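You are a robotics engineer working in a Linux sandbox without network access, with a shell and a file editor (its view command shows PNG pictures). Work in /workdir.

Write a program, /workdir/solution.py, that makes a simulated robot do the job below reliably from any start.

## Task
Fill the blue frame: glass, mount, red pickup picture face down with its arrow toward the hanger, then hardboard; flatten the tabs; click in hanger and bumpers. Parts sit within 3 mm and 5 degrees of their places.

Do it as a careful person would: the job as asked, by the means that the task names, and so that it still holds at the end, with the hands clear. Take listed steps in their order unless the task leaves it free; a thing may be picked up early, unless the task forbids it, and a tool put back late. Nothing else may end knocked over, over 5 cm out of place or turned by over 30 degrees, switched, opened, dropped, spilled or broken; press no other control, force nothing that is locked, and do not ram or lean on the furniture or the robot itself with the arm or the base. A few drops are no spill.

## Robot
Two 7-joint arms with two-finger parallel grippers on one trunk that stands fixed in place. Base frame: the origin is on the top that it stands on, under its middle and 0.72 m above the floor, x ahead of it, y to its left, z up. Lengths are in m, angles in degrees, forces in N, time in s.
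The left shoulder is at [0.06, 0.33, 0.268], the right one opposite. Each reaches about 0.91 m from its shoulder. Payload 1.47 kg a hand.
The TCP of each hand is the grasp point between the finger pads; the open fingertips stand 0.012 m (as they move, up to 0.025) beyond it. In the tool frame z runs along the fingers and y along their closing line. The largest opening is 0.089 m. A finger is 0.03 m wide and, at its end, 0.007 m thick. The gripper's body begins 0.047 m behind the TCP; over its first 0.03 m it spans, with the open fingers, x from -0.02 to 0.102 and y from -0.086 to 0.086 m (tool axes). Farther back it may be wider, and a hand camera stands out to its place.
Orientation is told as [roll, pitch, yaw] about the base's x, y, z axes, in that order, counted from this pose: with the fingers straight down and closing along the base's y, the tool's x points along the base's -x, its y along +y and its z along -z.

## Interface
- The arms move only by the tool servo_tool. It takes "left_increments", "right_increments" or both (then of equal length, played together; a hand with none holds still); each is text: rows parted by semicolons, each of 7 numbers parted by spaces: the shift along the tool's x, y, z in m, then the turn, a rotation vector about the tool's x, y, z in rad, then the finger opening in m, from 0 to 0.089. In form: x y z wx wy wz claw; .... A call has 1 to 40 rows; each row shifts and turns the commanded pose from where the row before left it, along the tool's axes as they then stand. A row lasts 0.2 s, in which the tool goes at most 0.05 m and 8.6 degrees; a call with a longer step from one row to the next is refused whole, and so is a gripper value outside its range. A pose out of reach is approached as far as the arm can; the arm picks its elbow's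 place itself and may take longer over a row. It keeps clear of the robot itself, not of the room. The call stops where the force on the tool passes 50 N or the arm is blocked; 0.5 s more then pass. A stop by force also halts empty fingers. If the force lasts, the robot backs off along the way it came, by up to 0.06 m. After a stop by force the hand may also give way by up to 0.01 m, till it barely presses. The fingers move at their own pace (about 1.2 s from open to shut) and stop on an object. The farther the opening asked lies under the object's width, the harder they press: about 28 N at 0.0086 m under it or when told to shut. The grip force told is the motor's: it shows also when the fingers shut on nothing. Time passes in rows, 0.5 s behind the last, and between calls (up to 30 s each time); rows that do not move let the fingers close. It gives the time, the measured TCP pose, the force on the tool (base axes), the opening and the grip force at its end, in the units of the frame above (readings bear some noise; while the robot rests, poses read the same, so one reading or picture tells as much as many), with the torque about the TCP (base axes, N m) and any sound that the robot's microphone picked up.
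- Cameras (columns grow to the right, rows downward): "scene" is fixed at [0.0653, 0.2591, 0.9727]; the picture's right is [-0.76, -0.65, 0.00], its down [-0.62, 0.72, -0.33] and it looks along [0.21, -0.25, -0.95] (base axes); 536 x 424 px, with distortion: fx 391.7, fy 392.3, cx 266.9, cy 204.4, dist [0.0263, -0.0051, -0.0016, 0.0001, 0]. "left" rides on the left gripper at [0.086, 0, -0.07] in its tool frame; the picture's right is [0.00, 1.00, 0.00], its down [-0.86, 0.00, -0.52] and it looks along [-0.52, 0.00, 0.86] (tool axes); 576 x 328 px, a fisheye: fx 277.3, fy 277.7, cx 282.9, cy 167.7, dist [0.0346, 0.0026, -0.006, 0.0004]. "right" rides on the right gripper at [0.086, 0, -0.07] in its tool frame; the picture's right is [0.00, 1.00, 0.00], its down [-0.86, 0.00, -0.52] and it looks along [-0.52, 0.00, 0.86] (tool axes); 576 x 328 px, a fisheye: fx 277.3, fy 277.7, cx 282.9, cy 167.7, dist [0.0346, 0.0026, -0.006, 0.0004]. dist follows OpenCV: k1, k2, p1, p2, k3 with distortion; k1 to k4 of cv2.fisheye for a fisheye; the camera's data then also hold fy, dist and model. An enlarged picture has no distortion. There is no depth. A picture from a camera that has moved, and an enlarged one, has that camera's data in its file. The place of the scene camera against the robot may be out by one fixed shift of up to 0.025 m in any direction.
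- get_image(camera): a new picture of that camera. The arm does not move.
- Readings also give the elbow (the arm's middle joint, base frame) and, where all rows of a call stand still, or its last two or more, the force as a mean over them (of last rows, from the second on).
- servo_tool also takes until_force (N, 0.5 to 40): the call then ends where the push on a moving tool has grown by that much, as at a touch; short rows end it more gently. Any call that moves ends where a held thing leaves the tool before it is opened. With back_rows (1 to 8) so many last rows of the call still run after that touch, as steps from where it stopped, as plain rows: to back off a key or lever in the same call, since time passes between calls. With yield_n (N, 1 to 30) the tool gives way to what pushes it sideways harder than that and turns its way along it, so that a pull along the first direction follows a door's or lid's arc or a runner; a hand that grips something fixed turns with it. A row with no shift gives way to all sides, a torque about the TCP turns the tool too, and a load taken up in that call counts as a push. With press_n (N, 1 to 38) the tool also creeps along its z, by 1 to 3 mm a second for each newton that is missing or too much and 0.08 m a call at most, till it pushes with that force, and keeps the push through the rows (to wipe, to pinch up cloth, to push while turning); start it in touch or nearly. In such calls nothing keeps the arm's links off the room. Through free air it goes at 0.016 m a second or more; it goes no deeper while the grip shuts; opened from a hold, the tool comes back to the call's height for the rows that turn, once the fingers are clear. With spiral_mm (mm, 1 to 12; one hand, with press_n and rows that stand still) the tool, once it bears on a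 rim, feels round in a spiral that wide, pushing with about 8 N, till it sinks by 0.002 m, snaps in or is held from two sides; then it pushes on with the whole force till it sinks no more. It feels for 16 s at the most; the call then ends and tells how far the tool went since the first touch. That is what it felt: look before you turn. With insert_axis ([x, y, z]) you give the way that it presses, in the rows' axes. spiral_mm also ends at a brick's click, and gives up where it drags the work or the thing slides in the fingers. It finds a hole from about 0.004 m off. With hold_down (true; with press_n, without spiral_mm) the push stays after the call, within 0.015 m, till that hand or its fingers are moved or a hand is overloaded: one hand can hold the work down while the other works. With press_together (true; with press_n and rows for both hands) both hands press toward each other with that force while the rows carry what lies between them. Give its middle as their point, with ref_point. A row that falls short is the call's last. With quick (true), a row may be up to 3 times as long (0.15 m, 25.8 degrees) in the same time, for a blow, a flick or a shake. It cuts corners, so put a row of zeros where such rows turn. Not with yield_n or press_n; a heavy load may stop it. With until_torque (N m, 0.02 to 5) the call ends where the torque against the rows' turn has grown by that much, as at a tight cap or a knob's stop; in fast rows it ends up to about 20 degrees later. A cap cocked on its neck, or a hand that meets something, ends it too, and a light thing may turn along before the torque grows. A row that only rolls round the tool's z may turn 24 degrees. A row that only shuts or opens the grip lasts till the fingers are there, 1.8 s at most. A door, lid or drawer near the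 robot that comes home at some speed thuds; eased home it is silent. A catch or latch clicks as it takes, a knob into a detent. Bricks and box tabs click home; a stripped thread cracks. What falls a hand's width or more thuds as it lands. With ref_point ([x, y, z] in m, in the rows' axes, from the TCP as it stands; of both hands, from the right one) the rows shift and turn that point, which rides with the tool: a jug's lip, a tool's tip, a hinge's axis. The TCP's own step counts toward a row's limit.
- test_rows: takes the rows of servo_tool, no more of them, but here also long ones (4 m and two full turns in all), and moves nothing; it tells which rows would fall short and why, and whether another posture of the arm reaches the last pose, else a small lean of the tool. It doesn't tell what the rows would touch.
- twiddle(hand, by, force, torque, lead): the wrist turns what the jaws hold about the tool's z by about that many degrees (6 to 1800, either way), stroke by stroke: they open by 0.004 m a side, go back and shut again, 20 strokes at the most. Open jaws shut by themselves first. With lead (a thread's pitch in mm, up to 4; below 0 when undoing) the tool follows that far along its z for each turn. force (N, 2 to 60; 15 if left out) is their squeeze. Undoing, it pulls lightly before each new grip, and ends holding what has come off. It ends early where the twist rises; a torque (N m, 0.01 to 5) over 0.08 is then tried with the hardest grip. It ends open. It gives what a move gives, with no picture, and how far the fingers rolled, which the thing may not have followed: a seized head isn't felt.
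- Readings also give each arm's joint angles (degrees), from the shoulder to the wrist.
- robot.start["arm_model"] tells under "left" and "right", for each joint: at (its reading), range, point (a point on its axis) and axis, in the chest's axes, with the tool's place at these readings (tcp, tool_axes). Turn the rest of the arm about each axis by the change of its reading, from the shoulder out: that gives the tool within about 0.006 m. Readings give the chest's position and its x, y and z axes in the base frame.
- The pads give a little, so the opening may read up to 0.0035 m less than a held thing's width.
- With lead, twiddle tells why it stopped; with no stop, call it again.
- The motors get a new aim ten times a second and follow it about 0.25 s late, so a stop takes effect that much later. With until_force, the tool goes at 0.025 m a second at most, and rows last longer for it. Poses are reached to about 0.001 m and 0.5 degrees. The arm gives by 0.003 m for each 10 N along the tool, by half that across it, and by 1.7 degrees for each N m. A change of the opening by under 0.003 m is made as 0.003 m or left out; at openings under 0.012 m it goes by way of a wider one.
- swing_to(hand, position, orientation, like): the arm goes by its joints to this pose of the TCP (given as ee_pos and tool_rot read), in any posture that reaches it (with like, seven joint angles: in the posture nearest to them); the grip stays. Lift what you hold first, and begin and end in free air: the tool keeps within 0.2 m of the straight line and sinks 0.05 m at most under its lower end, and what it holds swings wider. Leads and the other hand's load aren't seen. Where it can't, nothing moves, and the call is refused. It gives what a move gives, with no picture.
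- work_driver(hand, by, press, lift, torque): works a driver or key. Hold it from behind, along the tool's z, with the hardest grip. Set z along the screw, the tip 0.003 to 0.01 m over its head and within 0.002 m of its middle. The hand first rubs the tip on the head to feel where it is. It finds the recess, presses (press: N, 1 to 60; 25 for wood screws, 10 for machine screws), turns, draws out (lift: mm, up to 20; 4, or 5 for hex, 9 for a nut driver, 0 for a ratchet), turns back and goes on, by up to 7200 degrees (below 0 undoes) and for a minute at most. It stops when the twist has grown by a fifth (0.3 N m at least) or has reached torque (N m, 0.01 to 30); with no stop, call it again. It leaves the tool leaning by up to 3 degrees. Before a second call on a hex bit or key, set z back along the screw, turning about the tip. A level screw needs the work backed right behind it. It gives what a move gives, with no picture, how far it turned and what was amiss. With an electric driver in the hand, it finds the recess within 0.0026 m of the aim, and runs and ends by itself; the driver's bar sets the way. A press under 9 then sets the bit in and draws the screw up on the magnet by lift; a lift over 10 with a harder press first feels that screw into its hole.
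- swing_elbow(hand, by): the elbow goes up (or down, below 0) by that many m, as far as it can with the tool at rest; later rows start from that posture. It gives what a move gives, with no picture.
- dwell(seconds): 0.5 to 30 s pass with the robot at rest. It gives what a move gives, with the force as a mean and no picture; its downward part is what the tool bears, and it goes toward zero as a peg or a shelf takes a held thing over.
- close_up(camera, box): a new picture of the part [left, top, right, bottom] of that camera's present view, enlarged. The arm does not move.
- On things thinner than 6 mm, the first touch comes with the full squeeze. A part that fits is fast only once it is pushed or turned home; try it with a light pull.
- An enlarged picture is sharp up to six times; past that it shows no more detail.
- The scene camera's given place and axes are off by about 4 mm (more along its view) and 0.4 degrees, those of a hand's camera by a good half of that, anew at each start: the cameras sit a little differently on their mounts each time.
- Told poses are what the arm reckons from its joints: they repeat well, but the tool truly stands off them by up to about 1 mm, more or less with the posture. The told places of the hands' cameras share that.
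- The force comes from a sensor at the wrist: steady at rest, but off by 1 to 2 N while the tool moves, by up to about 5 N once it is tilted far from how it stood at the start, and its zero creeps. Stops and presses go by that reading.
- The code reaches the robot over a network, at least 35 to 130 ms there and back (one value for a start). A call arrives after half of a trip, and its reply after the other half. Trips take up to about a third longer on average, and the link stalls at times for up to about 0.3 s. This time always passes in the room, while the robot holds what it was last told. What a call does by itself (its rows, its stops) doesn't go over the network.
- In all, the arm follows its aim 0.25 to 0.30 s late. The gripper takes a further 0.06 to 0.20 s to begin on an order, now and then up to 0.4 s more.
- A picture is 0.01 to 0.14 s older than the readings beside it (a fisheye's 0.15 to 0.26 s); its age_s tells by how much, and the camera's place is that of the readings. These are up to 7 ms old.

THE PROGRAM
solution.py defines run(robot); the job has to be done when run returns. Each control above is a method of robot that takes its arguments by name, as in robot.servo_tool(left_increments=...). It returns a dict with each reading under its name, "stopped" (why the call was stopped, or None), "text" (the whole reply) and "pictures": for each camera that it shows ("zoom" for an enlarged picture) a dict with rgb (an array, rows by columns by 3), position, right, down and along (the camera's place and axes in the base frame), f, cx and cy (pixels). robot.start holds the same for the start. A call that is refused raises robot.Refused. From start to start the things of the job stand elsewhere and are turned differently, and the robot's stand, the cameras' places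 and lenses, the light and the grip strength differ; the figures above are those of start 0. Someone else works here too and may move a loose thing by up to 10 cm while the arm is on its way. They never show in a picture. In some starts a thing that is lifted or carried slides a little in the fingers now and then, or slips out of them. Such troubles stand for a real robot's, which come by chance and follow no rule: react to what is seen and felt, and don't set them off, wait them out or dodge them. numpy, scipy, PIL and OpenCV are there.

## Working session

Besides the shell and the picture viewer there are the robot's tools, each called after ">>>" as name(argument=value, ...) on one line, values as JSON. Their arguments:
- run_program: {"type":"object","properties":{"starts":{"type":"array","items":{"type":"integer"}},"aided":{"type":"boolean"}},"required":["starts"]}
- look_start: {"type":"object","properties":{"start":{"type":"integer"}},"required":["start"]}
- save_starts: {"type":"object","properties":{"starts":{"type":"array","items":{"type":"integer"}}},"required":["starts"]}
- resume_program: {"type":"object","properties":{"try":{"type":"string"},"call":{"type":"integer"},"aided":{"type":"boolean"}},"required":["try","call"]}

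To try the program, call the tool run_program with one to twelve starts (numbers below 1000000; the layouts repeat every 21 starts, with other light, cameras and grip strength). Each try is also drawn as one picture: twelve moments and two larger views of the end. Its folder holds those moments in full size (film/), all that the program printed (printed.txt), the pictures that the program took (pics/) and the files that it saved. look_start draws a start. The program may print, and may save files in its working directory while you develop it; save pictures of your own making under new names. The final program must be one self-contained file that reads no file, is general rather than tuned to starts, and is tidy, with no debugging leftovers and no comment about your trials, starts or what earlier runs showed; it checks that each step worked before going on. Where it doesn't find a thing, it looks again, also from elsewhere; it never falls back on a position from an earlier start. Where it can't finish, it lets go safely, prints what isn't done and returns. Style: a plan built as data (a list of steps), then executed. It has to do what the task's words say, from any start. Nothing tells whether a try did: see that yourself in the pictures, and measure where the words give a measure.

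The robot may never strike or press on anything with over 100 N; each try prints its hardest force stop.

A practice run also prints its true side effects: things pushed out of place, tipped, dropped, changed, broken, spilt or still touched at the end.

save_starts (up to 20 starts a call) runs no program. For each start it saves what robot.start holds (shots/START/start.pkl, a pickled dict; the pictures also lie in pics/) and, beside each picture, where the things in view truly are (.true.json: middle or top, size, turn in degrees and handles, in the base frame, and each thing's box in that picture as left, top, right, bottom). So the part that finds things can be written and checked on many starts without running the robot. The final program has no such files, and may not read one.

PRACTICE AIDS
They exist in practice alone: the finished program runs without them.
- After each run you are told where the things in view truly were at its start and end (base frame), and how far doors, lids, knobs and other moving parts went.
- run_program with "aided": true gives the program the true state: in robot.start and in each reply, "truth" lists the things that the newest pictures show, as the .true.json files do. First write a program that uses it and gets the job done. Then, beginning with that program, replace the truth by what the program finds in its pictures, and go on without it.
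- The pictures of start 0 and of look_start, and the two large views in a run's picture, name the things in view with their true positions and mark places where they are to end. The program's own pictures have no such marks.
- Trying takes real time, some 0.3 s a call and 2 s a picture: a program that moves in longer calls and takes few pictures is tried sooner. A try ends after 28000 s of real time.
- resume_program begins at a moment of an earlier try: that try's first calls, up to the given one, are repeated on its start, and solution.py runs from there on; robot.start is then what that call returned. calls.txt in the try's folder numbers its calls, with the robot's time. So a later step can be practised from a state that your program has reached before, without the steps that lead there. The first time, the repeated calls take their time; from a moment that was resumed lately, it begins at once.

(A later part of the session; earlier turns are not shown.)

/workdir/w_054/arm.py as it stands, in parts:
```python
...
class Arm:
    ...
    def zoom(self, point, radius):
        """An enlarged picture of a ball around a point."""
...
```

>>> run_program(starts=[220,221,222,223,224,225,226,227,228,229])

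```text
start 220: the program ran to its end; ended at 926 s after 581 calls; force stops 0; side effects: none; picture: runs/054_start220/film.png
truly, at the start (base frame, m): blue frame middle [0.296, 0.061, 0.011], turned 168.0 degrees; glass pane middle [0.332, 0.285, 0.069], turned 90.0 degrees; window mount middle [0.294, 0.285, 0.069], turned 90.0 degrees; red pickup picture middle [0.256, 0.285, 0.069], turned 90.0 degrees; small hardboard back middle [0.218, 0.285, 0.069], turned 90.0 degrees; wall bumper middle [0.421, -0.176, 0.008], turned 139.0 degrees; wall bumper middle [0.147, -0.102, 0.008], turned 44.0 degrees; wall bumper middle [0.155, -0.144, 0.008], turned -110.0 degrees; wall bumper middle [0.376, -0.327, 0.008], turned 97.0 degrees; brass hanger middle [0.151, -0.242, 0.006], turned 82.0 degrees; far left steel tab middle [0.33, -0.016, 0.026], turned to 100.0 degrees (shut 0.0, open 100.0); near left steel tab middle [0.359, 0.117, 0.026], turned to 100.0 degrees (shut 0.0, open 100.0); near right steel tab middle [0.261, 0.138, 0.026], turned to 100.0 degrees (shut 0.0, open 100.0); far right steel tab middle [0.232, 0.006, 0.026], turned to 100.0 degrees (shut 0.0, open 100.0); right steel tab middle [0.205, 0.081, 0.026], turned to 100.0 degrees (shut 0.0, open 100.0)
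truly, at the end (base frame, m): blue frame middle [0.299, 0.063, 0.011], turned 168.0 degrees; glass pane middle [0.3, 0.064, 0.011], turned -12.0 degrees; window mount middle [0.298, 0.063, 0.013], turned 168.0 degrees; red pickup picture middle [0.298, 0.063, 0.014], turned 168.0 degrees; small hardboard back middle [0.298, 0.064, 0.016], turned 168.0 degrees; wall bumper middle [0.381, -0.033, 0.022], turned 142.0 degrees; wall bumper middle [0.414, 0.116, 0.022], turned 46.0 degrees; wall bumper middle [0.216, 0.159, 0.022], turned -107.0 degrees; wall bumper middle [0.184, 0.01, 0.022], turned 100.0 degrees; brass hanger middle [0.315, 0.138, 0.022], turned 168.0 degrees; scrap tray middle [0.29, -0.5, 0.013], turned 90.0 degrees; near left steel tab middle [0.36, 0.11, 0.019], turned to -0.0 degrees (shut 0.0, open 100.0); near right steel tab middle [0.262, 0.131, 0.019], turned to -0.0 degrees (shut 0.0, open 100.0)
truly, parts that move: far left steel tab turns from 0 (shut) to 100 (open) degrees: 100 at the start, -0 to 100 on the way, -0 at the end; near left steel tab turns from 0 (shut) to 100 (open) degrees: 100 at the start, -0 to 100 on the way, -0 at the end; near right steel tab turns from 0 (shut) to 100 (open) degrees: 100 at the start, -0 to 100 on the way, -0 at the end; far right steel tab turns from 0 (shut) to 100 (open) degrees: 100 at the start, -0 to 100 on the way, -0 at the end; right steel tab turns from 0 (shut) to 100 (open) degrees: 100 at the start, -0 to 100 on the way, -0 at the end; left steel tab turns from 0 (shut) to 100 (open) degrees: 100 at the start, -0 to 100 on the way, -0 at the end
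The frame is filled, and its tabs, hanger and bumpers are in place.

start 221: the program ran to its end; ended at 1099 s after 707 calls; force stops 0; side effects: none; picture: runs/054_start221/film.png
truly, at the start (base frame, m): blue frame middle [0.333, -0.037, 0.011], turned -89.0 degrees; glass pane middle [0.332, 0.285, 0.069], turned 90.0 degrees; window mount middle [0.294, 0.285, 0.069], turned 90.0 degrees; red pickup picture middle [0.256, 0.285, 0.069], turned 90.0 degrees; small hardboard back middle [0.218, 0.285, 0.069], turned 90.0 degrees; wall bumper middle [0.42, -0.268, 0.008], turned 75.0 degrees; wall bumper middle [0.215, -0.082, 0.01], turned -76.0 degrees; wall bumper middle [0.35, -0.324, 0.008], turned 151.0 degrees; wall bumper middle [0.209, 0.09, 0.01], turned 50.0 degrees; brass hanger middle [0.255, -0.25, 0.016], turned 139.0 degrees; left steel tab middle [0.332, 0.056, 0.027], turned to 100.0 degrees (shut 0.0, open 100.0); right steel tab middle [0.334, -0.13, 0.025], turned to 100.0 degrees (shut 0.0, open 100.0); near left steel tab middle [0.265, 0.012, 0.027], turned to 100.0 degrees (shut 0.0, open 100.0); near right steel tab middle [0.266, -0.088, 0.026], turned to 100.0 degrees (shut 0.0, open 100.0)
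truly, at the end (base frame, m): blue frame middle [0.346, -0.036, 0.011], turned -89.0 degrees; glass pane middle [0.347, -0.036, 0.011], turned -89.0 degrees; window mount middle [0.345, -0.036, 0.013], turned -89.0 degrees; red pickup picture middle [0.345, -0.037, 0.014], turned -89.0 degrees; small hardboard back middle [0.346, -0.036, 0.016], turned -89.0 degrees; wall bumper middle [0.42, 0.066, 0.021], turned 102.0 degrees; wall bumper middle [0.272, -0.138, 0.022], turned -75.0 degrees; wall bumper middle [0.269, 0.064, 0.023], turned 152.0 degrees; wall bumper middle [0.424, -0.136, 0.02], turned 51.0 degrees; brass hanger middle [0.269, -0.037, 0.022], turned 91.0 degrees; scrap tray middle [0.29, -0.5, 0.013], turned 90.0 degrees; right steel tab middle [0.348, -0.12, 0.018], turned to -0.0 degrees (shut 0.0, open 100.0); far right steel tab middle [0.406, -0.085, 0.018], turned to -0.0 degrees (shut 0.0, open 100.0); near right steel tab middle [0.288, -0.087, 0.019], turned to -0.0 degrees (shut 0.0, open 100.0)
truly, parts that move: left steel tab turns from 0 (shut) to 100 (open) degrees: 100 at the start, -0 to 100 on the way, -0 at the end; right steel tab turns from 0 (shut) to 100 (open) degrees: 100 at the start, -0 to 100 on the way, -0 at the end; near left steel tab turns from 0 (shut) to 100 (open) degrees: 100 at the start, -0 to 100 on the way, -0 at the end; near right steel tab turns from 0 (shut) to 100 (open) degrees: 100 at the start, -0 to 100 on the way, -0 at the end; far right steel tab turns from 0 (shut) to 100 (open) degrees: 100 at the start, -0 to 100 on the way, -0 at the end; far left steel tab turns from 0 (shut) to 100 (open) degrees: 100 at the start, -0 to 100 on the way, -0 at the end
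The frame is filled, and its tabs, hanger and bumpers are in place.

start 222: the program ran to its end; ended at 886 s after 571 calls; force stops 0; side effects: none; picture: runs/054_start222/film.png
truly, at the start (base frame, m): blue frame middle [0.296, 0.083, 0.011], turned 0.0 degrees; glass pane middle [0.332, 0.285, 0.069], turned 90.0 degrees; window mount middle [0.294, 0.285, 0.069], turned 90.0 degrees; red pickup picture middle [0.256, 0.285, 0.069], turned 90.0 degrees; small hardboard back middle [0.218, 0.285, 0.069], turned 90.0 degrees; wall bumper middle [0.13, 0.026, 0.008], turned -102.0 degrees; wall bumper middle [0.308, -0.325, 0.008], turned 93.0 degrees; wall bumper middle [0.14, -0.012, 0.008], turned 52.0 degrees; wall bumper middle [0.192, -0.217, 0.008], turned 1.0 degrees; brass hanger middle [0.371, -0.173, 0.006], turned 149.0 degrees; far right steel tab middle [0.345, 0.151, 0.026], turned to 100.0 degrees (shut 0.0, open 100.0); near right steel tab middle [0.346, 0.015, 0.026], turned to 100.0 degrees (shut 0.0, open 100.0); far left steel tab middle [0.245, 0.151, 0.026], turned to 100.0 degrees (shut 0.0, open 100.0); near left steel tab middle [0.246, 0.015, 0.026], turned to 100.0 degrees (shut 0.0, open 100.0); left steel tab middle [0.203, 0.083, 0.026], turned to 100.0 degrees (shut 0.0, open 100.0)
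truly, at the end (base frame, m): blue frame middle [0.3, 0.085, 0.011], turned -1.0 degrees; glass pane middle [0.301, 0.086, 0.011], turned -1.0 degrees; window mount middle [0.3, 0.084, 0.013], turned -1.0 degrees; red pickup picture middle [0.299, 0.084, 0.014], turned -1.0 degrees; small hardboard back middle [0.299, 0.084, 0.016], turned -1.0 degrees; wall bumper middle [0.4, 0.007, 0.022], turned -103.0 degrees; wall bumper middle [0.2, 0.162, 0.022], turned 93.0 degrees; wall bumper middle [0.198, 0.01, 0.022], turned 51.0 degrees; wall bumper middle [0.402, 0.159, 0.022], turned 11.0 degrees; brass hanger middle [0.299, 0.008, 0.022], turned 179.0 degrees; scrap tray middle [0.29, -0.5, 0.013], turned 90.0 degrees; far right steel tab middle [0.351, 0.143, 0.019], turned to -0.0 degrees (shut 0.0, open 100.0); far left steel tab middle [0.251, 0.144, 0.019], turned to -0.0 degrees (shut 0.0, open 100.0); right steel tab middle [0.384, 0.084, 0.019], turned to -0.0 degrees (shut 0.0, open 100.0)
truly, parts that move: far right steel tab turns from 0 (shut) to 100 (open) degrees: 100 at the start, -0 to 100 on the way, -0 at the end; near right steel tab turns from 0 (shut) to 100 (open) degrees: 100 at the start, -0 to 100 on the way, -0 at the end; far left steel tab turns from 0 (shut) to 100 (open) degrees: 100 at the start, -0 to 100 on the way, -0 at the end; near left steel tab turns from 0 (shut) to 100 (open) degrees: 100 at the start, -0 to 100 on the way, -0 at the end; left steel tab turns from 0 (shut) to 100 (open) degrees: 100 at the start, -0 to 100 on the way, -0 at the end; right steel tab turns from 0 (shut) to 100 (open) degrees: 100 at the start, -0 to 100 on the way, -0 at the end
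The frame is filled, and its tabs, hanger and bumpers are in place.

start 223: the program ran to its end; ended at 868 s after 572 calls; force stops 0; side effects: none; picture: runs/054_start223/film.png
truly, at the start (base frame, m): blue frame middle [0.287, 0.002, 0.011], turned 136.0 degrees; glass pane middle [0.332, 0.285, 0.069], turned 90.0 degrees; window mount middle [0.294, 0.285, 0.069], turned 90.0 degrees; red pickup picture middle [0.256, 0.285, 0.069], turned 90.0 degrees; small hardboard back middle [0.218, 0.285, 0.069], turned 90.0 degrees; wall bumper middle [0.399, -0.201, 0.008], turned -52.0 degrees; wall bumper middle [0.266, -0.328, 0.008], turned -168.0 degrees; wall bumper middle [0.229, -0.322, 0.008], turned -172.0 degrees; wall bumper middle [0.378, -0.303, 0.008], turned 126.0 degrees; brass hanger middle [0.39, -0.266, 0.006], turned -179.0 degrees; far left steel tab middle [0.276, -0.082, 0.026], turned to 100.0 degrees (shut 0.0, open 100.0); near left steel tab middle [0.37, 0.016, 0.026], turned to 100.0 degrees (shut 0.0, open 100.0); near right steel tab middle [0.298, 0.086, 0.026], turned to 100.0 degrees (shut 0.0, open 100.0); far right steel tab middle [0.204, -0.012, 0.026], turned to 100.0 degrees (shut 0.0, open 100.0); right steel tab middle [0.22, 0.066, 0.026], turned to 100.0 degrees (shut 0.0, open 100.0); scrap tray middle [0.29, -0.5, 0.013], turned 90.0 degrees
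truly, at the end (base frame, m): blue frame middle [0.289, 0.001, 0.011], turned 136.0 degrees; glass pane middle [0.289, 0.001, 0.011], turned 136.0 degrees; window mount middle [0.288, 0.001, 0.013], turned 136.0 degrees; red pickup picture middle [0.29, 0.001, 0.014], turned 136.0 degrees; small hardboard back middle [0.288, 0.001, 0.016], turned 136.0 degrees; wall bumper middle [0.164, 0.017, 0.022], turned 129.0 degrees; wall bumper middle [0.414, -0.015, 0.022], turned -167.0 degrees; wall bumper middle [0.27, 0.126, 0.022], turned -172.0 degrees; wall bumper middle [0.308, -0.124, 0.022], turned 128.0 degrees; brass hanger middle [0.343, 0.056, 0.022], turned 136.0 degrees; scrap tray middle [0.29, -0.5, 0.013], turned 90.0 degrees
truly, parts that move: far left steel tab turns from 0 (shut) to 100 (open) degrees: 100 at the start, -0 to 100 on the way, -0 at the end; near left steel tab turns from 0 (shut) to 100 (open) degrees: 100 at the start, -0 to 100 on the way, -0 at the end; near right steel tab turns from 0 (shut) to 100 (open) degrees: 100 at the start, -0 to 100 on the way, -0 at the end; far right steel tab turns from 0 (shut) to 100 (open) degrees: 100 at the start, -0 to 100 on the way, -0 at the end; right steel tab turns from 0 (shut) to 100 (open) degrees: 100 at the start, -0 to 100 on the way, -0 at the end; left steel tab turns from 0 (shut) to 100 (open) degrees: 100 at the start, -0 to 100 on the way, -0 at the end
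The frame is filled, and its tabs, hanger and bumpers are in place.

start 224: the program ran to its end; ended at 194 s after 111 calls; force stops 0; side effects: none; picture: runs/054_start224/film.png
truly, at the start (base frame, m): blue frame middle [0.229, 0.003, 0.011], turned 96.0 degrees; glass pane middle [0.332, 0.285, 0.069], turned 90.0 degrees; window mount middle [0.294, 0.285, 0.069], turned 90.0 degrees; red pickup picture middle [0.256, 0.285, 0.069], turned 90.0 degrees; small hardboard back middle [0.218, 0.285, 0.069], turned 90.0 degrees; wall bumper middle [0.322, -0.144, 0.008], turned 71.0 degrees; wall bumper middle [0.37, -0.3, 0.008], turned -80.0 degrees; wall bumper middle [0.147, -0.204, 0.008], turned -91.0 degrees; wall bumper middle [0.238, -0.314, 0.008], turned -70.0 degrees; brass hanger middle [0.39, -0.173, 0.006], turned 73.0 degrees; left steel tab middle [0.239, -0.09, 0.026], turned to 100.0 degrees (shut 0.0, open 100.0); right steel tab middle [0.218, 0.095, 0.026], turned to 100.0 degrees (shut 0.0, open 100.0); far left steel tab middle [0.167, -0.055, 0.026], turned to 100.0 degrees (shut 0.0, open 100.0); far right steel tab middle [0.156, 0.045, 0.026], turned to 100.0 degrees (shut 0.0, open 100.0)
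truly, at the end (base frame, m): blue frame middle [0.229, 0.003, 0.011], turned 96.0 degrees; glass pane middle [0.332, 0.285, 0.069], turned 90.0 degrees; window mount middle [0.294, 0.285, 0.069], turned 90.0 degrees; red pickup picture middle [0.256, 0.285, 0.069], turned 90.0 degrees; small hardboard back middle [0.218, 0.285, 0.069], turned 90.0 degrees; wall bumper middle [0.322, -0.144, 0.008], turned 71.0 degrees; wall bumper middle [0.37, -0.3, 0.008], turned -80.0 degrees; wall bumper middle [0.147, -0.204, 0.008], turned -91.0 degrees; wall bumper middle [0.238, -0.314, 0.008], turned -70.0 degrees; brass hanger middle [0.39, -0.173, 0.006], turned 73.0 degrees; scrap tray middle [0.29, -0.5, 0.013], turned 90.0 degrees
truly, parts that move: left steel tab turns from 0 (shut) to 100 (open) degrees: 100 at the start, 100 to 100 on the way, 100 at the end; right steel tab turns from 0 (shut) to 100 (open) degrees: 100 at the start, 100 to 100 on the way, 100 at the end; far left steel tab turns from 0 (shut) to 100 (open) degrees: 100 at the start, 100 to 100 on the way, 100 at the end; far right steel tab turns from 0 (shut) to 100 (open) degrees: 100 at the start, 100 to 100 on the way, 100 at the end; near right steel tab turns from 0 (shut) to 100 (open) degrees: 100 at the start, 100 to 100 on the way, 100 at the end; near left steel tab turns from 0 (shut) to 100 (open) degrees: 100 at the start, 100 to 100 on the way, 100 at the end
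Stopped, as too few of the frame's holes show. Not done: measure the right camera; measure the left camera; find the sheets; find the hanger and the bumpers; lay in the glass; lay in the mount; lay in the picture; see that the arrow points to the hanger; lay in the hardboard; flatten the tabs; click in the hanger; click in the bumper 1; click in the bumper 2; click in the bumper 3; click in the bumper 4; take the hands away.

start 225: the program ran to its end; ended at 914 s after 573 calls; force stops 0; side effects: none; picture: runs/054_start225/film.png
truly, at the start (base frame, m): blue frame middle [0.317, -0.013, 0.011], turned -80.0 degrees; glass pane middle [0.332, 0.285, 0.069], turned 90.0 degrees; window mount middle [0.294, 0.285, 0.069], turned 90.0 degrees; red pickup picture middle [0.256, 0.285, 0.069], turned 90.0 degrees; small hardboard back middle [0.218, 0.285, 0.069], turned 90.0 degrees; wall bumper middle [0.116, -0.016, 0.008], turned -143.0 degrees; wall bumper middle [0.134, -0.058, 0.008], turned 18.0 degrees; wall bumper middle [0.349, -0.271, 0.008], turned 133.0 degrees; wall bumper middle [0.183, -0.102, 0.008], turned 99.0 degrees; brass hanger middle [0.395, -0.189, 0.006], turned -116.0 degrees; right steel tab middle [0.333, -0.105, 0.026], turned to 100.0 degrees (shut 0.0, open 100.0); near right steel tab middle [0.259, -0.074, 0.026], turned to 100.0 degrees (shut 0.0, open 100.0); left steel tab middle [0.3, 0.078, 0.026], turned to 100.0 degrees (shut 0.0, open 100.0); near left steel tab middle [0.241, 0.024, 0.026], turned to 100.0 degrees (shut 0.0, open 100.0)
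truly, at the end (base frame, m): blue frame middle [0.32, -0.014, 0.011], turned -79.0 degrees; glass pane middle [0.319, -0.013, 0.011], turned 101.0 degrees; window mount middle [0.319, -0.013, 0.013], turned 101.0 degrees; red pickup picture middle [0.32, -0.014, 0.014], turned -79.0 degrees; small hardboard back middle [0.32, -0.014, 0.016], turned 102.0 degrees; wall bumper middle [0.414, -0.097, 0.022], turned -148.0 degrees; wall bumper middle [0.225, 0.07, 0.022], turned 14.0 degrees; wall bumper middle [0.374, 0.101, 0.022], turned 127.0 degrees; wall bumper middle [0.265, -0.128, 0.022], turned 95.0 degrees; brass hanger middle [0.244, -0.029, 0.022], turned 101.0 degrees; scrap tray middle [0.29, -0.5, 0.013], turned 90.0 degrees; right steel tab middle [0.336, -0.096, 0.019], turned to -0.0 degrees (shut 0.0, open 100.0)
truly, parts that move: right steel tab turns from 0 (shut) to 100 (open) degrees: 100 at the start, -0 to 100 on the way, -0 at the end; near right steel tab turns from 0 (shut) to 100 (open) degrees: 100 at the start, -0 to 100 on the way, -0 at the end; left steel tab turns from 0 (shut) to 100 (open) degrees: 100 at the start, -0 to 100 on the way, -0 at the end; near left steel tab turns from 0 (shut) to 100 (open) degrees: 100 at the start, -0 to 100 on the way, -0 at the end; far left steel tab turns from 0 (shut) to 100 (open) degrees: 100 at the start, -0 to 100 on the way, -0 at the end; far right steel tab turns from 0 (shut) to 100 (open) degrees: 100 at the start, -0 to 100 on the way, -0 at the end
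The frame is filled, and its tabs, hanger and bumpers are in place.

start 226: the program ran to its end; ended at 996 s after 649 calls; force stops 0; side effects: none; picture: runs/054_start226/film.png
truly, at the start (base frame, m): blue frame middle [0.295, 0.01, 0.011], turned 90.0 degrees; glass pane middle [0.332, 0.285, 0.069], turned 90.0 degrees; window mount middle [0.294, 0.285, 0.069], turned 90.0 degrees; red pickup picture middle [0.256, 0.285, 0.069], turned 90.0 degrees; small hardboard back middle [0.218, 0.285, 0.069], turned 90.0 degrees; wall bumper middle [0.385, -0.16, 0.008], turned -167.0 degrees; wall bumper middle [0.222, -0.266, 0.008], turned 142.0 degrees; wall bumper middle [0.396, 0.181, 0.008], turned 170.0 degrees; wall bumper middle [0.214, -0.203, 0.008], turned 68.0 degrees; brass hanger middle [0.421, 0.003, 0.006], turned -104.0 degrees; left steel tab middle [0.295, -0.083, 0.026], turned to 100.0 degrees (shut 0.0, open 100.0); right steel tab middle [0.295, 0.103, 0.026], turned to 100.0 degrees (shut 0.0, open 100.0); far left steel tab middle [0.227, -0.04, 0.026], turned to 100.0 degrees (shut 0.0, open 100.0); far right steel tab middle [0.227, 0.06, 0.026], turned to 100.0 degrees (shut 0.0, open 100.0); scrap tray middle [0.29, -0.5, 0.013], turned 90.0 degrees
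truly, at the end (base frame, m): blue frame middle [0.298, 0.012, 0.011], turned 90.0 degrees; glass pane middle [0.299, 0.011, 0.011], turned 91.0 degrees; window mount middle [0.297, 0.013, 0.013], turned 90.0 degrees; red pickup picture middle [0.297, 0.012, 0.014], turned 90.0 degrees; small hardboard back middle [0.297, 0.011, 0.016], turned 90.0 degrees; wall bumper middle [0.223, -0.09, 0.022], turned 77.0 degrees; wall bumper middle [0.373, 0.113, 0.022], turned 142.0 degrees; wall bumper middle [0.221, 0.112, 0.022], turned 170.0 degrees; wall bumper middle [0.375, -0.089, 0.022], turned 68.0 degrees; brass hanger middle [0.375, 0.012, 0.022], turned -90.0 degrees; scrap tray middle [0.29, -0.5, 0.013], turned 90.0 degrees; right steel tab middle [0.297, 0.096, 0.019], turned to -0.0 degrees (shut 0.0, open 100.0)
truly, parts that move: left steel tab turns from 0 (shut) to 100 (open) degrees: 100 at the start, -0 to 100 on the way, -0 at the end; right steel tab turns from 0 (shut) to 100 (open) degrees: 100 at the start, -0 to 100 on the way, -0 at the end; far left steel tab turns from 0 (shut) to 100 (open) degrees: 100 at the start, -0 to 100 on the way, -0 at the end; far right steel tab turns from 0 (shut) to 100 (open) degrees: 100 at the start, -0 to 100 on the way, -0 at the end; near left steel tab turns from 0 (shut) to 100 (open) degrees: 100 at the start, -0 to 100 on the way, -0 at the end; near right steel tab turns from 0 (shut) to 100 (open) degrees: 100 at the start, -0 to 100 on the way, -0 at the end
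The frame is filled, and its tabs, hanger and bumpers are in place.

start 227: the program ran to its end; ended at 1060 s after 681 calls; force stops 0; side effects: none; picture: runs/054_start227/film.png
truly, at the start (base frame, m): blue frame middle [0.295, 0.01, 0.011], turned 90.0 degrees; glass pane middle [0.332, 0.285, 0.069], turned 90.0 degrees; window mount middle [0.294, 0.285, 0.069], turned 90.0 degrees; red pickup picture middle [0.256, 0.285, 0.069], turned 90.0 degrees; small hardboard back middle [0.218, 0.285, 0.069], turned 90.0 degrees; wall bumper middle [0.213, -0.376, 0.008], turned 101.0 degrees; wall bumper middle [0.189, -0.156, 0.008], turned 7.0 degrees; wall bumper middle [0.268, -0.354, 0.008], turned 39.0 degrees; wall bumper middle [0.081, 0.001, 0.008], turned 94.0 degrees; brass hanger middle [0.12, -0.044, 0.006], turned -173.0 degrees; near left steel tab middle [0.363, -0.04, 0.026], turned to 100.0 degrees (shut 0.0, open 100.0); far left steel tab middle [0.227, -0.04, 0.026], turned to 100.0 degrees (shut 0.0, open 100.0); right steel tab middle [0.295, 0.103, 0.026], turned to 100.0 degrees (shut 0.0, open 100.0); far right steel tab middle [0.227, 0.06, 0.026], turned to 100.0 degrees (shut 0.0, open 100.0)
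truly, at the end (base frame, m): blue frame middle [0.297, 0.01, 0.011], turned 90.0 degrees; glass pane middle [0.298, 0.011, 0.011], turned 89.0 degrees; window mount middle [0.296, 0.011, 0.013], turned 89.0 degrees; red pickup picture middle [0.297, 0.011, 0.014], turned 90.0 degrees; small hardboard back middle [0.296, 0.011, 0.016], turned 90.0 degrees; wall bumper middle [0.22, -0.09, 0.022], turned 101.0 degrees; wall bumper middle [0.374, 0.11, 0.022], turned 7.0 degrees; wall bumper middle [0.222, 0.112, 0.022], turned 10.0 degrees; wall bumper middle [0.372, -0.092, 0.022], turned 94.0 degrees; brass hanger middle [0.374, 0.009, 0.022], turned 90.0 degrees; scrap tray middle [0.29, -0.5, 0.013], turned 90.0 degrees; right steel tab middle [0.298, 0.094, 0.019], turned to -0.0 degrees (shut 0.0, open 100.0)
truly, parts that move: near left steel tab turns from 0 (shut) to 100 (open) degrees: 100 at the start, -0 to 100 on the way, -0 at the end; far left steel tab turns from 0 (shut) to 100 (open) degrees: 100 at the start, -0 to 100 on the way, -0 at the end; right steel tab turns from 0 (shut) to 100 (open) degrees: 100 at the start, -0 to 100 on the way, -0 at the end; far right steel tab turns from 0 (shut) to 100 (open) degrees: 100 at the start, -0 to 100 on the way, -0 at the end; left steel tab turns from 0 (shut) to 100 (open) degrees: 100 at the start, -0 to 100 on the way, -0 at the end; near right steel tab turns from 0 (shut) to 100 (open) degrees: 100 at the start, -0 to 100 on the way, -0 at the end
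The frame is filled, and its tabs, hanger and bumpers are in place.

start 228: the program ran to its end; ended at 929 s after 590 calls; force stops 0; side effects: none; picture: runs/054_start228/film.png
truly, at the start (base frame, m): blue frame middle [0.289, 0.059, 0.011], turned -91.0 degrees; glass pane middle [0.332, 0.285, 0.069], turned 90.0 degrees; window mount middle [0.294, 0.285, 0.069], turned 90.0 degrees; red pickup picture middle [0.256, 0.285, 0.069], turned 90.0 degrees; small hardboard back middle [0.218, 0.285, 0.069], turned 90.0 degrees; wall bumper middle [0.299, -0.304, 0.008], turned -19.0 degrees; wall bumper middle [0.434, -0.079, 0.008], turned 81.0 degrees; wall bumper middle [0.13, -0.142, 0.008], turned 79.0 degrees; wall bumper middle [0.095, 0.0, 0.008], turned 28.0 degrees; brass hanger middle [0.405, -0.19, 0.006], turned -179.0 degrees; right steel tab middle [0.287, -0.034, 0.026], turned to 100.0 degrees (shut 0.0, open 100.0); near right steel tab middle [0.22, 0.011, 0.026], turned to 100.0 degrees (shut 0.0, open 100.0); left steel tab middle [0.292, 0.152, 0.026], turned to 100.0 degrees (shut 0.0, open 100.0); near left steel tab middle [0.223, 0.111, 0.026], turned to 100.0 degrees (shut 0.0, open 100.0)
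truly, at the end (base frame, m): blue frame middle [0.296, 0.064, 0.011], turned -92.0 degrees; glass pane middle [0.297, 0.064, 0.011], turned -92.0 degrees; window mount middle [0.296, 0.064, 0.013], turned -92.0 degrees; red pickup picture middle [0.296, 0.063, 0.014], turned -92.0 degrees; small hardboard back middle [0.295, 0.063, 0.016], turned -92.0 degrees; wall bumper middle [0.369, -0.039, 0.022], turned -19.0 degrees; wall bumper middle [0.375, 0.162, 0.022], turned 80.0 degrees; wall bumper middle [0.223, 0.167, 0.022], turned 78.0 degrees; wall bumper middle [0.217, -0.035, 0.022], turned 28.0 degrees; brass hanger middle [0.219, 0.066, 0.022], turned -92.0 degrees; scrap tray middle [0.29, -0.5, 0.013], turned 90.0 degrees; left steel tab middle [0.298, 0.148, 0.019], turned to -0.0 degrees (shut 0.0, open 100.0); far left steel tab middle [0.356, 0.112, 0.019], turned to -0.0 degrees (shut 0.0, open 100.0)
truly, parts that move: right steel tab turns from 0 (shut) to 100 (open) degrees: 100 at the start, 0 to 100 on the way, -0 at the end; near right steel tab turns from 0 (shut) to 100 (open) degrees: 100 at the start, -0 to 100 on the way, -0 at the end; left steel tab turns from 0 (shut) to 100 (open) degrees: 100 at the start, -0 to 100 on the way, -0 at the end; near left steel tab turns from 0 (shut) to 100 (open) degrees: 100 at the start, -0 to 100 on the way, -0 at the end; far right steel tab turns from 0 (shut) to 100 (open) degrees: 100 at the start, -0 to 100 on the way, -0 at the end; far left steel tab turns from 0 (shut) to 100 (open) degrees: 100 at the start, -0 to 100 on the way, -0 at the end
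The frame is filled, and its tabs, hanger and bumpers are in place.

start 229: the program ran to its end; ended at 945 s after 589 calls; force stops 0; side effects: none; picture: runs/054_start229/film.png
truly, at the start (base frame, m): blue frame middle [0.26, 0.056, 0.011], turned 3.0 degrees; glass pane middle [0.332, 0.285, 0.069], turned 90.0 degrees; window mount middle [0.294, 0.285, 0.069], turned 90.0 degrees; red pickup picture middle [0.256, 0.285, 0.069], turned 90.0 degrees; small hardboard back middle [0.218, 0.285, 0.069], turned 90.0 degrees; wall bumper middle [0.297, -0.142, 0.008], turned 12.0 degrees; wall bumper middle [0.287, -0.337, 0.008], turned 87.0 degrees; wall bumper middle [0.413, -0.155, 0.008], turned -22.0 degrees; wall bumper middle [0.412, -0.28, 0.008], turned 132.0 degrees; brass hanger middle [0.206, -0.301, 0.006], turned 19.0 degrees; far right steel tab middle [0.306, 0.126, 0.026], turned to 100.0 degrees (shut 0.0, open 100.0); far left steel tab middle [0.207, 0.122, 0.026], turned to 100.0 degrees (shut 0.0, open 100.0); near right steel tab middle [0.313, -0.009, 0.026], turned to 100.0 degrees (shut 0.0, open 100.0); near left steel tab middle [0.213, -0.014, 0.026], turned to 100.0 degrees (shut 0.0, open 100.0); left steel tab middle [0.167, 0.052, 0.026], turned to 100.0 degrees (shut 0.0, open 100.0)
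truly, at the end (base frame, m): blue frame middle [0.261, 0.058, 0.011], turned 2.0 degrees; glass pane middle [0.262, 0.059, 0.011], turned 2.0 degrees; window mount middle [0.261, 0.059, 0.013], turned 2.0 degrees; red pickup picture middle [0.261, 0.058, 0.014], turned 2.0 degrees; small hardboard back middle [0.261, 0.057, 0.016], turned 2.0 degrees; wall bumper middle [0.163, -0.021, 0.022], turned 28.0 degrees; wall bumper middle [0.365, -0.015, 0.022], turned 89.0 degrees; wall bumper middle [0.158, 0.131, 0.022], turned -19.0 degrees; wall bumper middle [0.36, 0.137, 0.022], turned 133.0 degrees; brass hanger middle [0.264, -0.019, 0.022], turned -178.0 degrees; scrap tray middle [0.29, -0.5, 0.013], turned 90.0 degrees
truly, parts that move: far right steel tab turns from 0 (shut) to 100 (open) degrees: 100 at the start, -0 to 100 on the way, -0 at the end; far left steel tab turns from 0 (shut) to 100 (open) degrees: 100 at the start, -0 to 100 on the way, -0 at the end; near right steel tab turns from 0 (shut) to 100 (open) degrees: 100 at the start, -0 to 100 on the way, -0 at the end; near left steel tab turns from 0 (shut) to 100 (open) degrees: 100 at the start, -0 to 100 on the way, -0 at the end; left steel tab turns from 0 (shut) to 100 (open) degrees: 100 at the start, -0 to 100 on the way, -0 at the end; right steel tab turns from 0 (shut) to 100 (open) degrees: 100 at the start, -0 to 100 on the way, -0 at the end
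The frame is filled, and its tabs, hanger and bumpers are in place.
```

```bash
cd /workdir; ls runs/054_start224/pics | head -30; cat w/mont.py | head -30; cat w/off.py; python - <<'E'
import cv2,glob,numpy as np
F=sorted(glob.glob('runs/054_start224/pics/*zoom.png'))[:6]
I=[cv2.resize(cv2.imread(f),(420,420)) for f in F]
cv2.imwrite('w/t.png',np.vstack([np.hstack(I[:3]),np.hstack(I[3:])])); print(cv2.imread(F[0]).shape)
E
cat $(ls runs/054_start224/pics/*zoom.json | head -1)
```

```text
000_left.json
000_left.png
000_right.json
000_right.png
000_scene.json
000_scene.png
004_scene.json
004_scene.png
006_zoom.json
006_zoom.png
009_zoom.json
009_zoom.png
011_zoom.json
011_zoom.png
014_zoom.json
014_zoom.png
016_zoom.json
016_zoom.png
019_zoom.json
019_zoom.png
023_zoom.json
023_zoom.png
027_zoom.json
027_zoom.png
029_zoom.json
029_zoom.png
032_zoom.json
032_zoom.png
038_zoom.json
038_zoom.png
import pickle, numpy as np, json, cv2
from PIL import Image
ims=[]
for s in range(20):
    d=pickle.load(open(f'shots/{s}/start.pkl','rb'))
    p=d['pictures']['scene']
    print('START',s,p['rgb'].shape,np.round(p['position'],3),np.round(p['along'],2),p['f'],p.get('model'), d['pictures']['left']['rgb'].shape, d['pictures']['left']['f'], d['left_ee_pos'], d['right_ee_pos'], d['chest position'], d['chest axes'][0])
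    th={}
    for c in ['scene','left','right']:
        for t in json.load(open(f'shots/{s}/pics/000_{c}.true.json'))['things']:
            th[(t['name'],tuple(t['centre']))]=t
    for k,t in sorted(th.items()):
        if 'tab' in t['name']: continue
        print('   ',t['name'],t['centre'],t.get('size'),t.get('yaw'),t.get('tilt'))
    im=p['rgb'].copy()
    cv2.putText(im,str(s),(5,25),0,0.9,(255,255,0),2)
    ims.append(im)
for k in range(4):
    g=ims[k*6:k*6+6]
    while len(g)<6: g.append(np.zeros_like(ims[0]))
    Image.fromarray(np.vstack([np.hstack(g[:3]),np.hstack(g[3:])])).save(f'w/m{k}.png')
import glob,pickle,sys,os
for _f in ('core','see','arm')+tuple(os.environ.get('MORE','').split()): exec(compile(open(f'/workdir/w/{_f}.py').read(),_f,'exec'))
np.set_printoptions(precision=2, suppress=True, linewidth=200)
def rundir(run): return sorted(glob.glob(f'/workdir/runs/*{run}'))[-1]
def load(run,n=None):
    out=[]
    for f in sorted(glob.glob(rundir(run)+'/p[0-9]*.pkl'),key=lambda f:int(os.path.basename(f)[1:-4])):
        k=int(os.path.basename(f)[1:-4])
        if n is not None and k not in n: continue
        d=pickle.load(open(f,'rb')); d['n']=k
        if d['camera']!='scene':
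            r=d['read']; h=d['camera']
            d['tool']=pose(r[h+'_ee_pos'],Rotation.from_euler('xyz',r[h+'_tool_rot'],degrees=True).as_matrix()@TOOL_DOWN)
        out.append(d)
    return out
def six(T): return np.r_[T[:3,3]*1000,np.degrees(rotvec(T[:3,:3]))]
def things(d):
    t=d['truth']; return (t['things'] if isinstance(t,dict) else t) or []
def known(P):
    k={}
    for d in P:
        for t in things(d): k[(t['name'],tuple(np.round(t['centre'],2)))]=t
    return list(k.values())
def draw(view,shape=None,at=None,blockers=(),size=None,G=.75):
    im=np.ascontiguousarray((255*(view.rgb[:,:,::-1]/255.)**G).astype(np.uint8))
    for s,a in (shape if isinstance(shape,list) else [(shape,at)] if shape else []):
        for p in view.project(s.edges(a,view,blockers)[0]): cv2.circle(im,tuple(np.round(p*16).astype(int)),16,(0,0,255),-1,cv2.LINE_AA,4)
    return im if size is None else cv2.resize(im,None,fx=size/im.shape[1],fy=size/im.shape[1],interpolation=cv2.INTER_AREA)
def tile(ims,cols,out='/workdir/w/t.png'):
    H=max(i.shape[0] for i in ims); W=max(i.shape[1] for i in ims); T=np.zeros((-(-len(ims)//cols)*H,cols*W,3),np.uint8)
    for k,i in enumerate(ims): T[k//cols*H:k//cols*H+i.shape[0],k%cols*W:k%cols*W+i.shape[1]]=i if i.ndim==3 else i[...,None]
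    cv2.imwrite(out,T)
DATA=['018_start0','018_start8']+['019_start%d'%s for s in (11,16,17,19,23,26)]
(576, 576, 3)
{"position": [0.2338, 0.0013, 0.3177], "right": [0.0008, -1.0, -0.0006], "down": [-0.9813, -0.0009, 0.1922], "along": [-0.1922, 0.0005, -0.9813], "f": 450.1, "cx": 287.5, "cy": 345.5, "age_s": 0.232}
```

View /workdir/w/t.png

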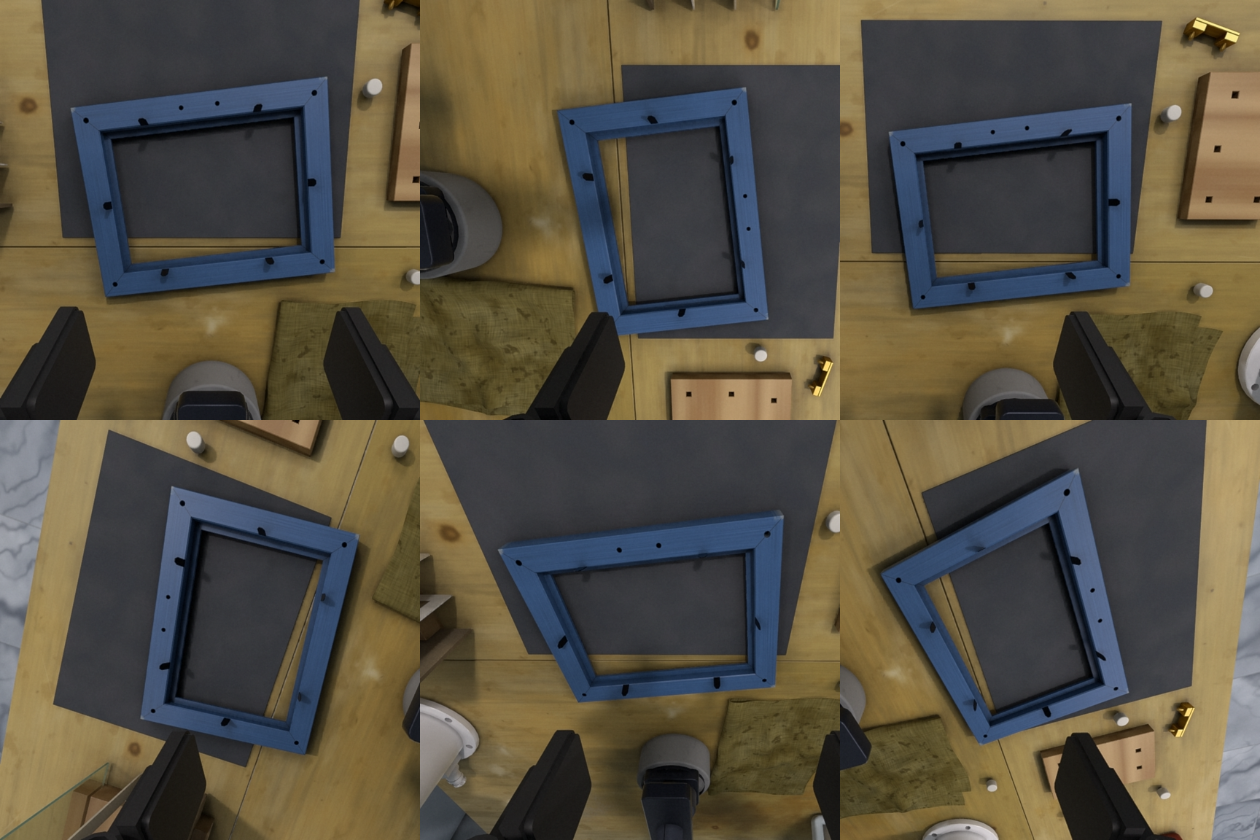

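```bash
cd /workdir && python - <<'E'
import glob,re,collections,numpy as np
S=collections.defaultdict(list)
for f in glob.glob('runs/04[3-9]*/log.txt')+glob.glob('runs/05*/log.txt'):
    for l in open(f):
        w=l.split()
        if not w: continue
        try:
            if w[0]=='RACKED': S['RACKED '+w[1]].append(float(w[2]))
            if w[0]=='INHAND': S['INHAND '+w[1]].append(float(w[2]))
            if w[0]=='ARROW': S['ARROW'].append(float(w[1]))
            if w[0]=='HOVER': S['HOVER '+w[2]].append(float(w[3]))
            if w[0]=='HELD': S['HELD '+w[1]].append(float(w[2]))
            if w[0]=='FOUND':
                d=eval(l[l.index('{'):]); v=sorted(d.values()); S['FOUND '+w[1]].append(v[-1]); S['FOUNDgap '+w[1]].append(v[-1]-v[-2])
        except Exception as e: pass
for k,v in sorted(S.items()): v=np.sort(v); print(k,len(v),np.round(v[:12],2),'med',round(float(np.median(v)),2))
E
grep -h TROUBLE runs/04[3-9]*/log.txt | sed 's/ call.*//' | sort | uniq -c | sort -rn; grep -h -A3 '^SHEETS' runs/04[67]*/log.txt | tr -d '\n' | sed 's/SHEETS/\n/g' | sed 's/\[array.*//; s/\. */ /g' | head -24
```

```text
ARROW 31 [0.93 0.93 0.94 0.94 0.94 0.94 0.94 0.94 0.94 0.94 0.94 0.94] med 0.94
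FOUND bumper 136 [ 5 24 24 24 27 30 31 32 32 34 34 34] med 36.0
FOUND hanger 38 [ 18  22  34  48  83  97 111 115 115 119 120 121] med 127.0
FOUNDgap bumper 136 [2 5 5 5 5 6 6 6 6 6 6 6] med 8.0
FOUNDgap hanger 38 [ 0  2  6 18 25 34 35 36 42 43 46 48] med 54.0
HELD bumper 122 [0.34 0.37 0.38 0.38 0.38 0.38 0.39 0.39 0.39 0.41 0.41 0.41] med 0.47
HELD hanger 56 [0.45 0.47 0.48 0.49 0.5  0.52 0.52 0.53 0.53 0.53 0.53 0.53] med 0.56
HOVER bumper 183 [-7. -7. -3. 15. 16. 17. 19. 19. 21. 21. 21. 21.] med 35.0
HOVER hanger 66 [44. 44. 45. 46. 46. 47. 47. 48. 48. 49. 49. 49.] med 122.5
INHAND glass 31 [0.58 0.58 0.6  0.62 0.64 0.65 0.66 0.67 0.68 0.68 0.68 0.69] med 0.7
INHAND hardboard 31 [0.58 0.6  0.62 0.65 0.72 0.73 0.76 0.77 0.77 0.78 0.78 0.78] med 0.83
INHAND mount 31 [0.75 0.75 0.77 0.8  0.8  0.81 0.81 0.81 0.81 0.81 0.82 0.83] med 0.84
INHAND picture 31 [0.67 0.7  0.71 0.71 0.71 0.75 0.75 0.75 0.76 0.77 0.77 0.77] med 0.84
RACKED glass 32 [0.63 0.69 0.71 0.72 0.72 0.73 0.75 0.75 0.76 0.76 0.77 0.77] med 0.8
RACKED hardboard 31 [0.46 0.47 0.49 0.5  0.5  0.54 0.55 0.57 0.57 0.57 0.57 0.58] med 0.61
RACKED mount 31 [0.67 0.72 0.75 0.75 0.79 0.8  0.8  0.8  0.81 0.81 0.82 0.82] med 0.83
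RACKED picture 31 [0.59 0.61 0.63 0.66 0.67 0.68 0.69 0.7  0.71 0.75 0.75 0.76] med 0.77
     12 TROUBLE too few of the frame's holes show
      6 TROUBLE the left hand pushed too hard
      6 TROUBLE the hardboard does not lie flat in the recess
      5 TROUBLE the fingers did not close on the bumper
      5 TROUBLE no hanger is where one seemed to be
      2 TROUBLE the views of the frame do not agree
      2 TROUBLE the right hand finds no free way
      2 TROUBLE the right hand did not get through: it fell short
      2 TROUBLE the bumper is no longer there
      1 TROUBLE the right hand did not get through: stopped in row 2 (right hand): the held thing left the tool; the commanded pose is now the measured one
      1 TROUBLE the left hand did not get through: stopped in row 4 (left hand): the held thing left the tool; the commanded pose is now the measured one
      1 TROUBLE not all tabs lie flat
      1 TROUBLE no bumper is where one seemed to be

 [[169 163 158 ] [173 160 142 ] [104 121 107 ] [ 89 74 56 ]] [0 0, 0 04, 0 12, 0 17, 0 06, 0 09, 0 93, 0 7] 
 [[168 160 151 ] [172 159 138 ] [101 121 104 ] [ 90 75 55 ]] [-0 02, 0 03, 0 12, 0 16, 0 1, 0 13, 0 93, 0 64] 
 [[172 167 163 ] [173 162 144 ] [ 97 118 105 ] [ 87 74 56 ]] [0 04, 0 11, 0 1, 0 14, 0 14, 0 12, 0 93, 0 68] 
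 [[172 166 162 ] [176 164 145 ] [109 128 112 ] [ 92 77 59 ]] [-0 03, 0 06, 0 13, 0 17, 0 1, 0 14, 0 91, 0 72] 
 [[156 156 154 ] [159 154 140 ] [ 92 114 104 ] [ 78 69 54 ]] [0 05, 0 1, 0 12, 0 16, 0 09, 0 09, 0 94, 0 69] 
 [[ 98 96 98 ] [178 168 152 ] [112 131 118 ] [ 94 81 63 ]] [0 11, 0 19, 0 02, 0 1, 0 81, 0 49, 0 18, 0 21] 
 [[153 153 155 ] [159 152 141 ] [ 92 114 108 ] [ 79 69 55 ]] [-0 0, 0 14, 0 12, 0 17, 0 15, 0 15, 0 93, 0 69] 
 [[149 147 144 ] [153 146 131 ] [ 93 112 100 ] [ 80 69 53 ]] [-0 02, 0 03, 0 12, 0 18, 0 11, 0 16, 0 91, 0 69] 
 [[155 148 143 ] [160 148 131 ] [ 93 111 99 ] [ 80 67 50 ]] [0 0, 0 07, 0 14, 0 19, 0 08, 0 09, 0 93, 0 7] 
 [[153 153 152 ] [158 153 138 ] [ 93 115 104 ] [ 78 69 53 ]] [-0 0, 0 08, 0 12, 0 16, 0 1, 0 09, 0 93, 0 69] 
 [[140 138 137 ] [145 137 123 ] [ 89 106 96 ] [ 77 67 52 ]] [0 02, 0 12, 0 14, 0 19, 0 07, 0 08, 0 92, 0 73] 
 [[150 153 156 ] [153 151 141 ] [ 89 112 106 ] [ 77 70 56 ]] [0 06, 0 12, 0 11, 0 14, 0 13, 0 13, 0 9, 0 67] 
 [[170 167 162 ] [177 167 149 ] [103 124 111 ] [ 88 76 58 ]] [0 06, 0 12, 0 11, 0 16, 0 13, 0 13, 0 94, 0 69] 
 [[136 133 134 ] [140 133 123 ] [ 80 98 91 ] [ 70 60 46 ]] [-0 03, 0 05, 0 1, 0 14, 0 08, 0 09, 0 93, 0 64] 
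 [[184 181 178 ] [190 184 167 ] [107 133 120 ] [ 94 81 62 ]] [-0 02, 0 03, 0 11, 0 15, 0 08, 0 06, 0 93, 0 63] 
 [[180 178 175 ] [181 173 155 ] [107 131 118 ] [ 93 81 62 ]] [-0 02, 0 02, 0 12, 0 16, 0 15, 0 1, 0 93, 0 7] 
 [[167 167 164 ] [171 165 149 ] [ 94 120 108 ] [ 83 72 56 ]] [-0 02, 0 02, 0 09, 0 13, 0 08, 0 06, 0 92, 0 66] 
 [[173 169 166 ] [178 167 150 ] [ 97 121 110 ] [ 87 74 57 ]] [-0 05, 0 02, 0 11, 0 13, 0 07, 0 07, 0 92, 0 66] 
```

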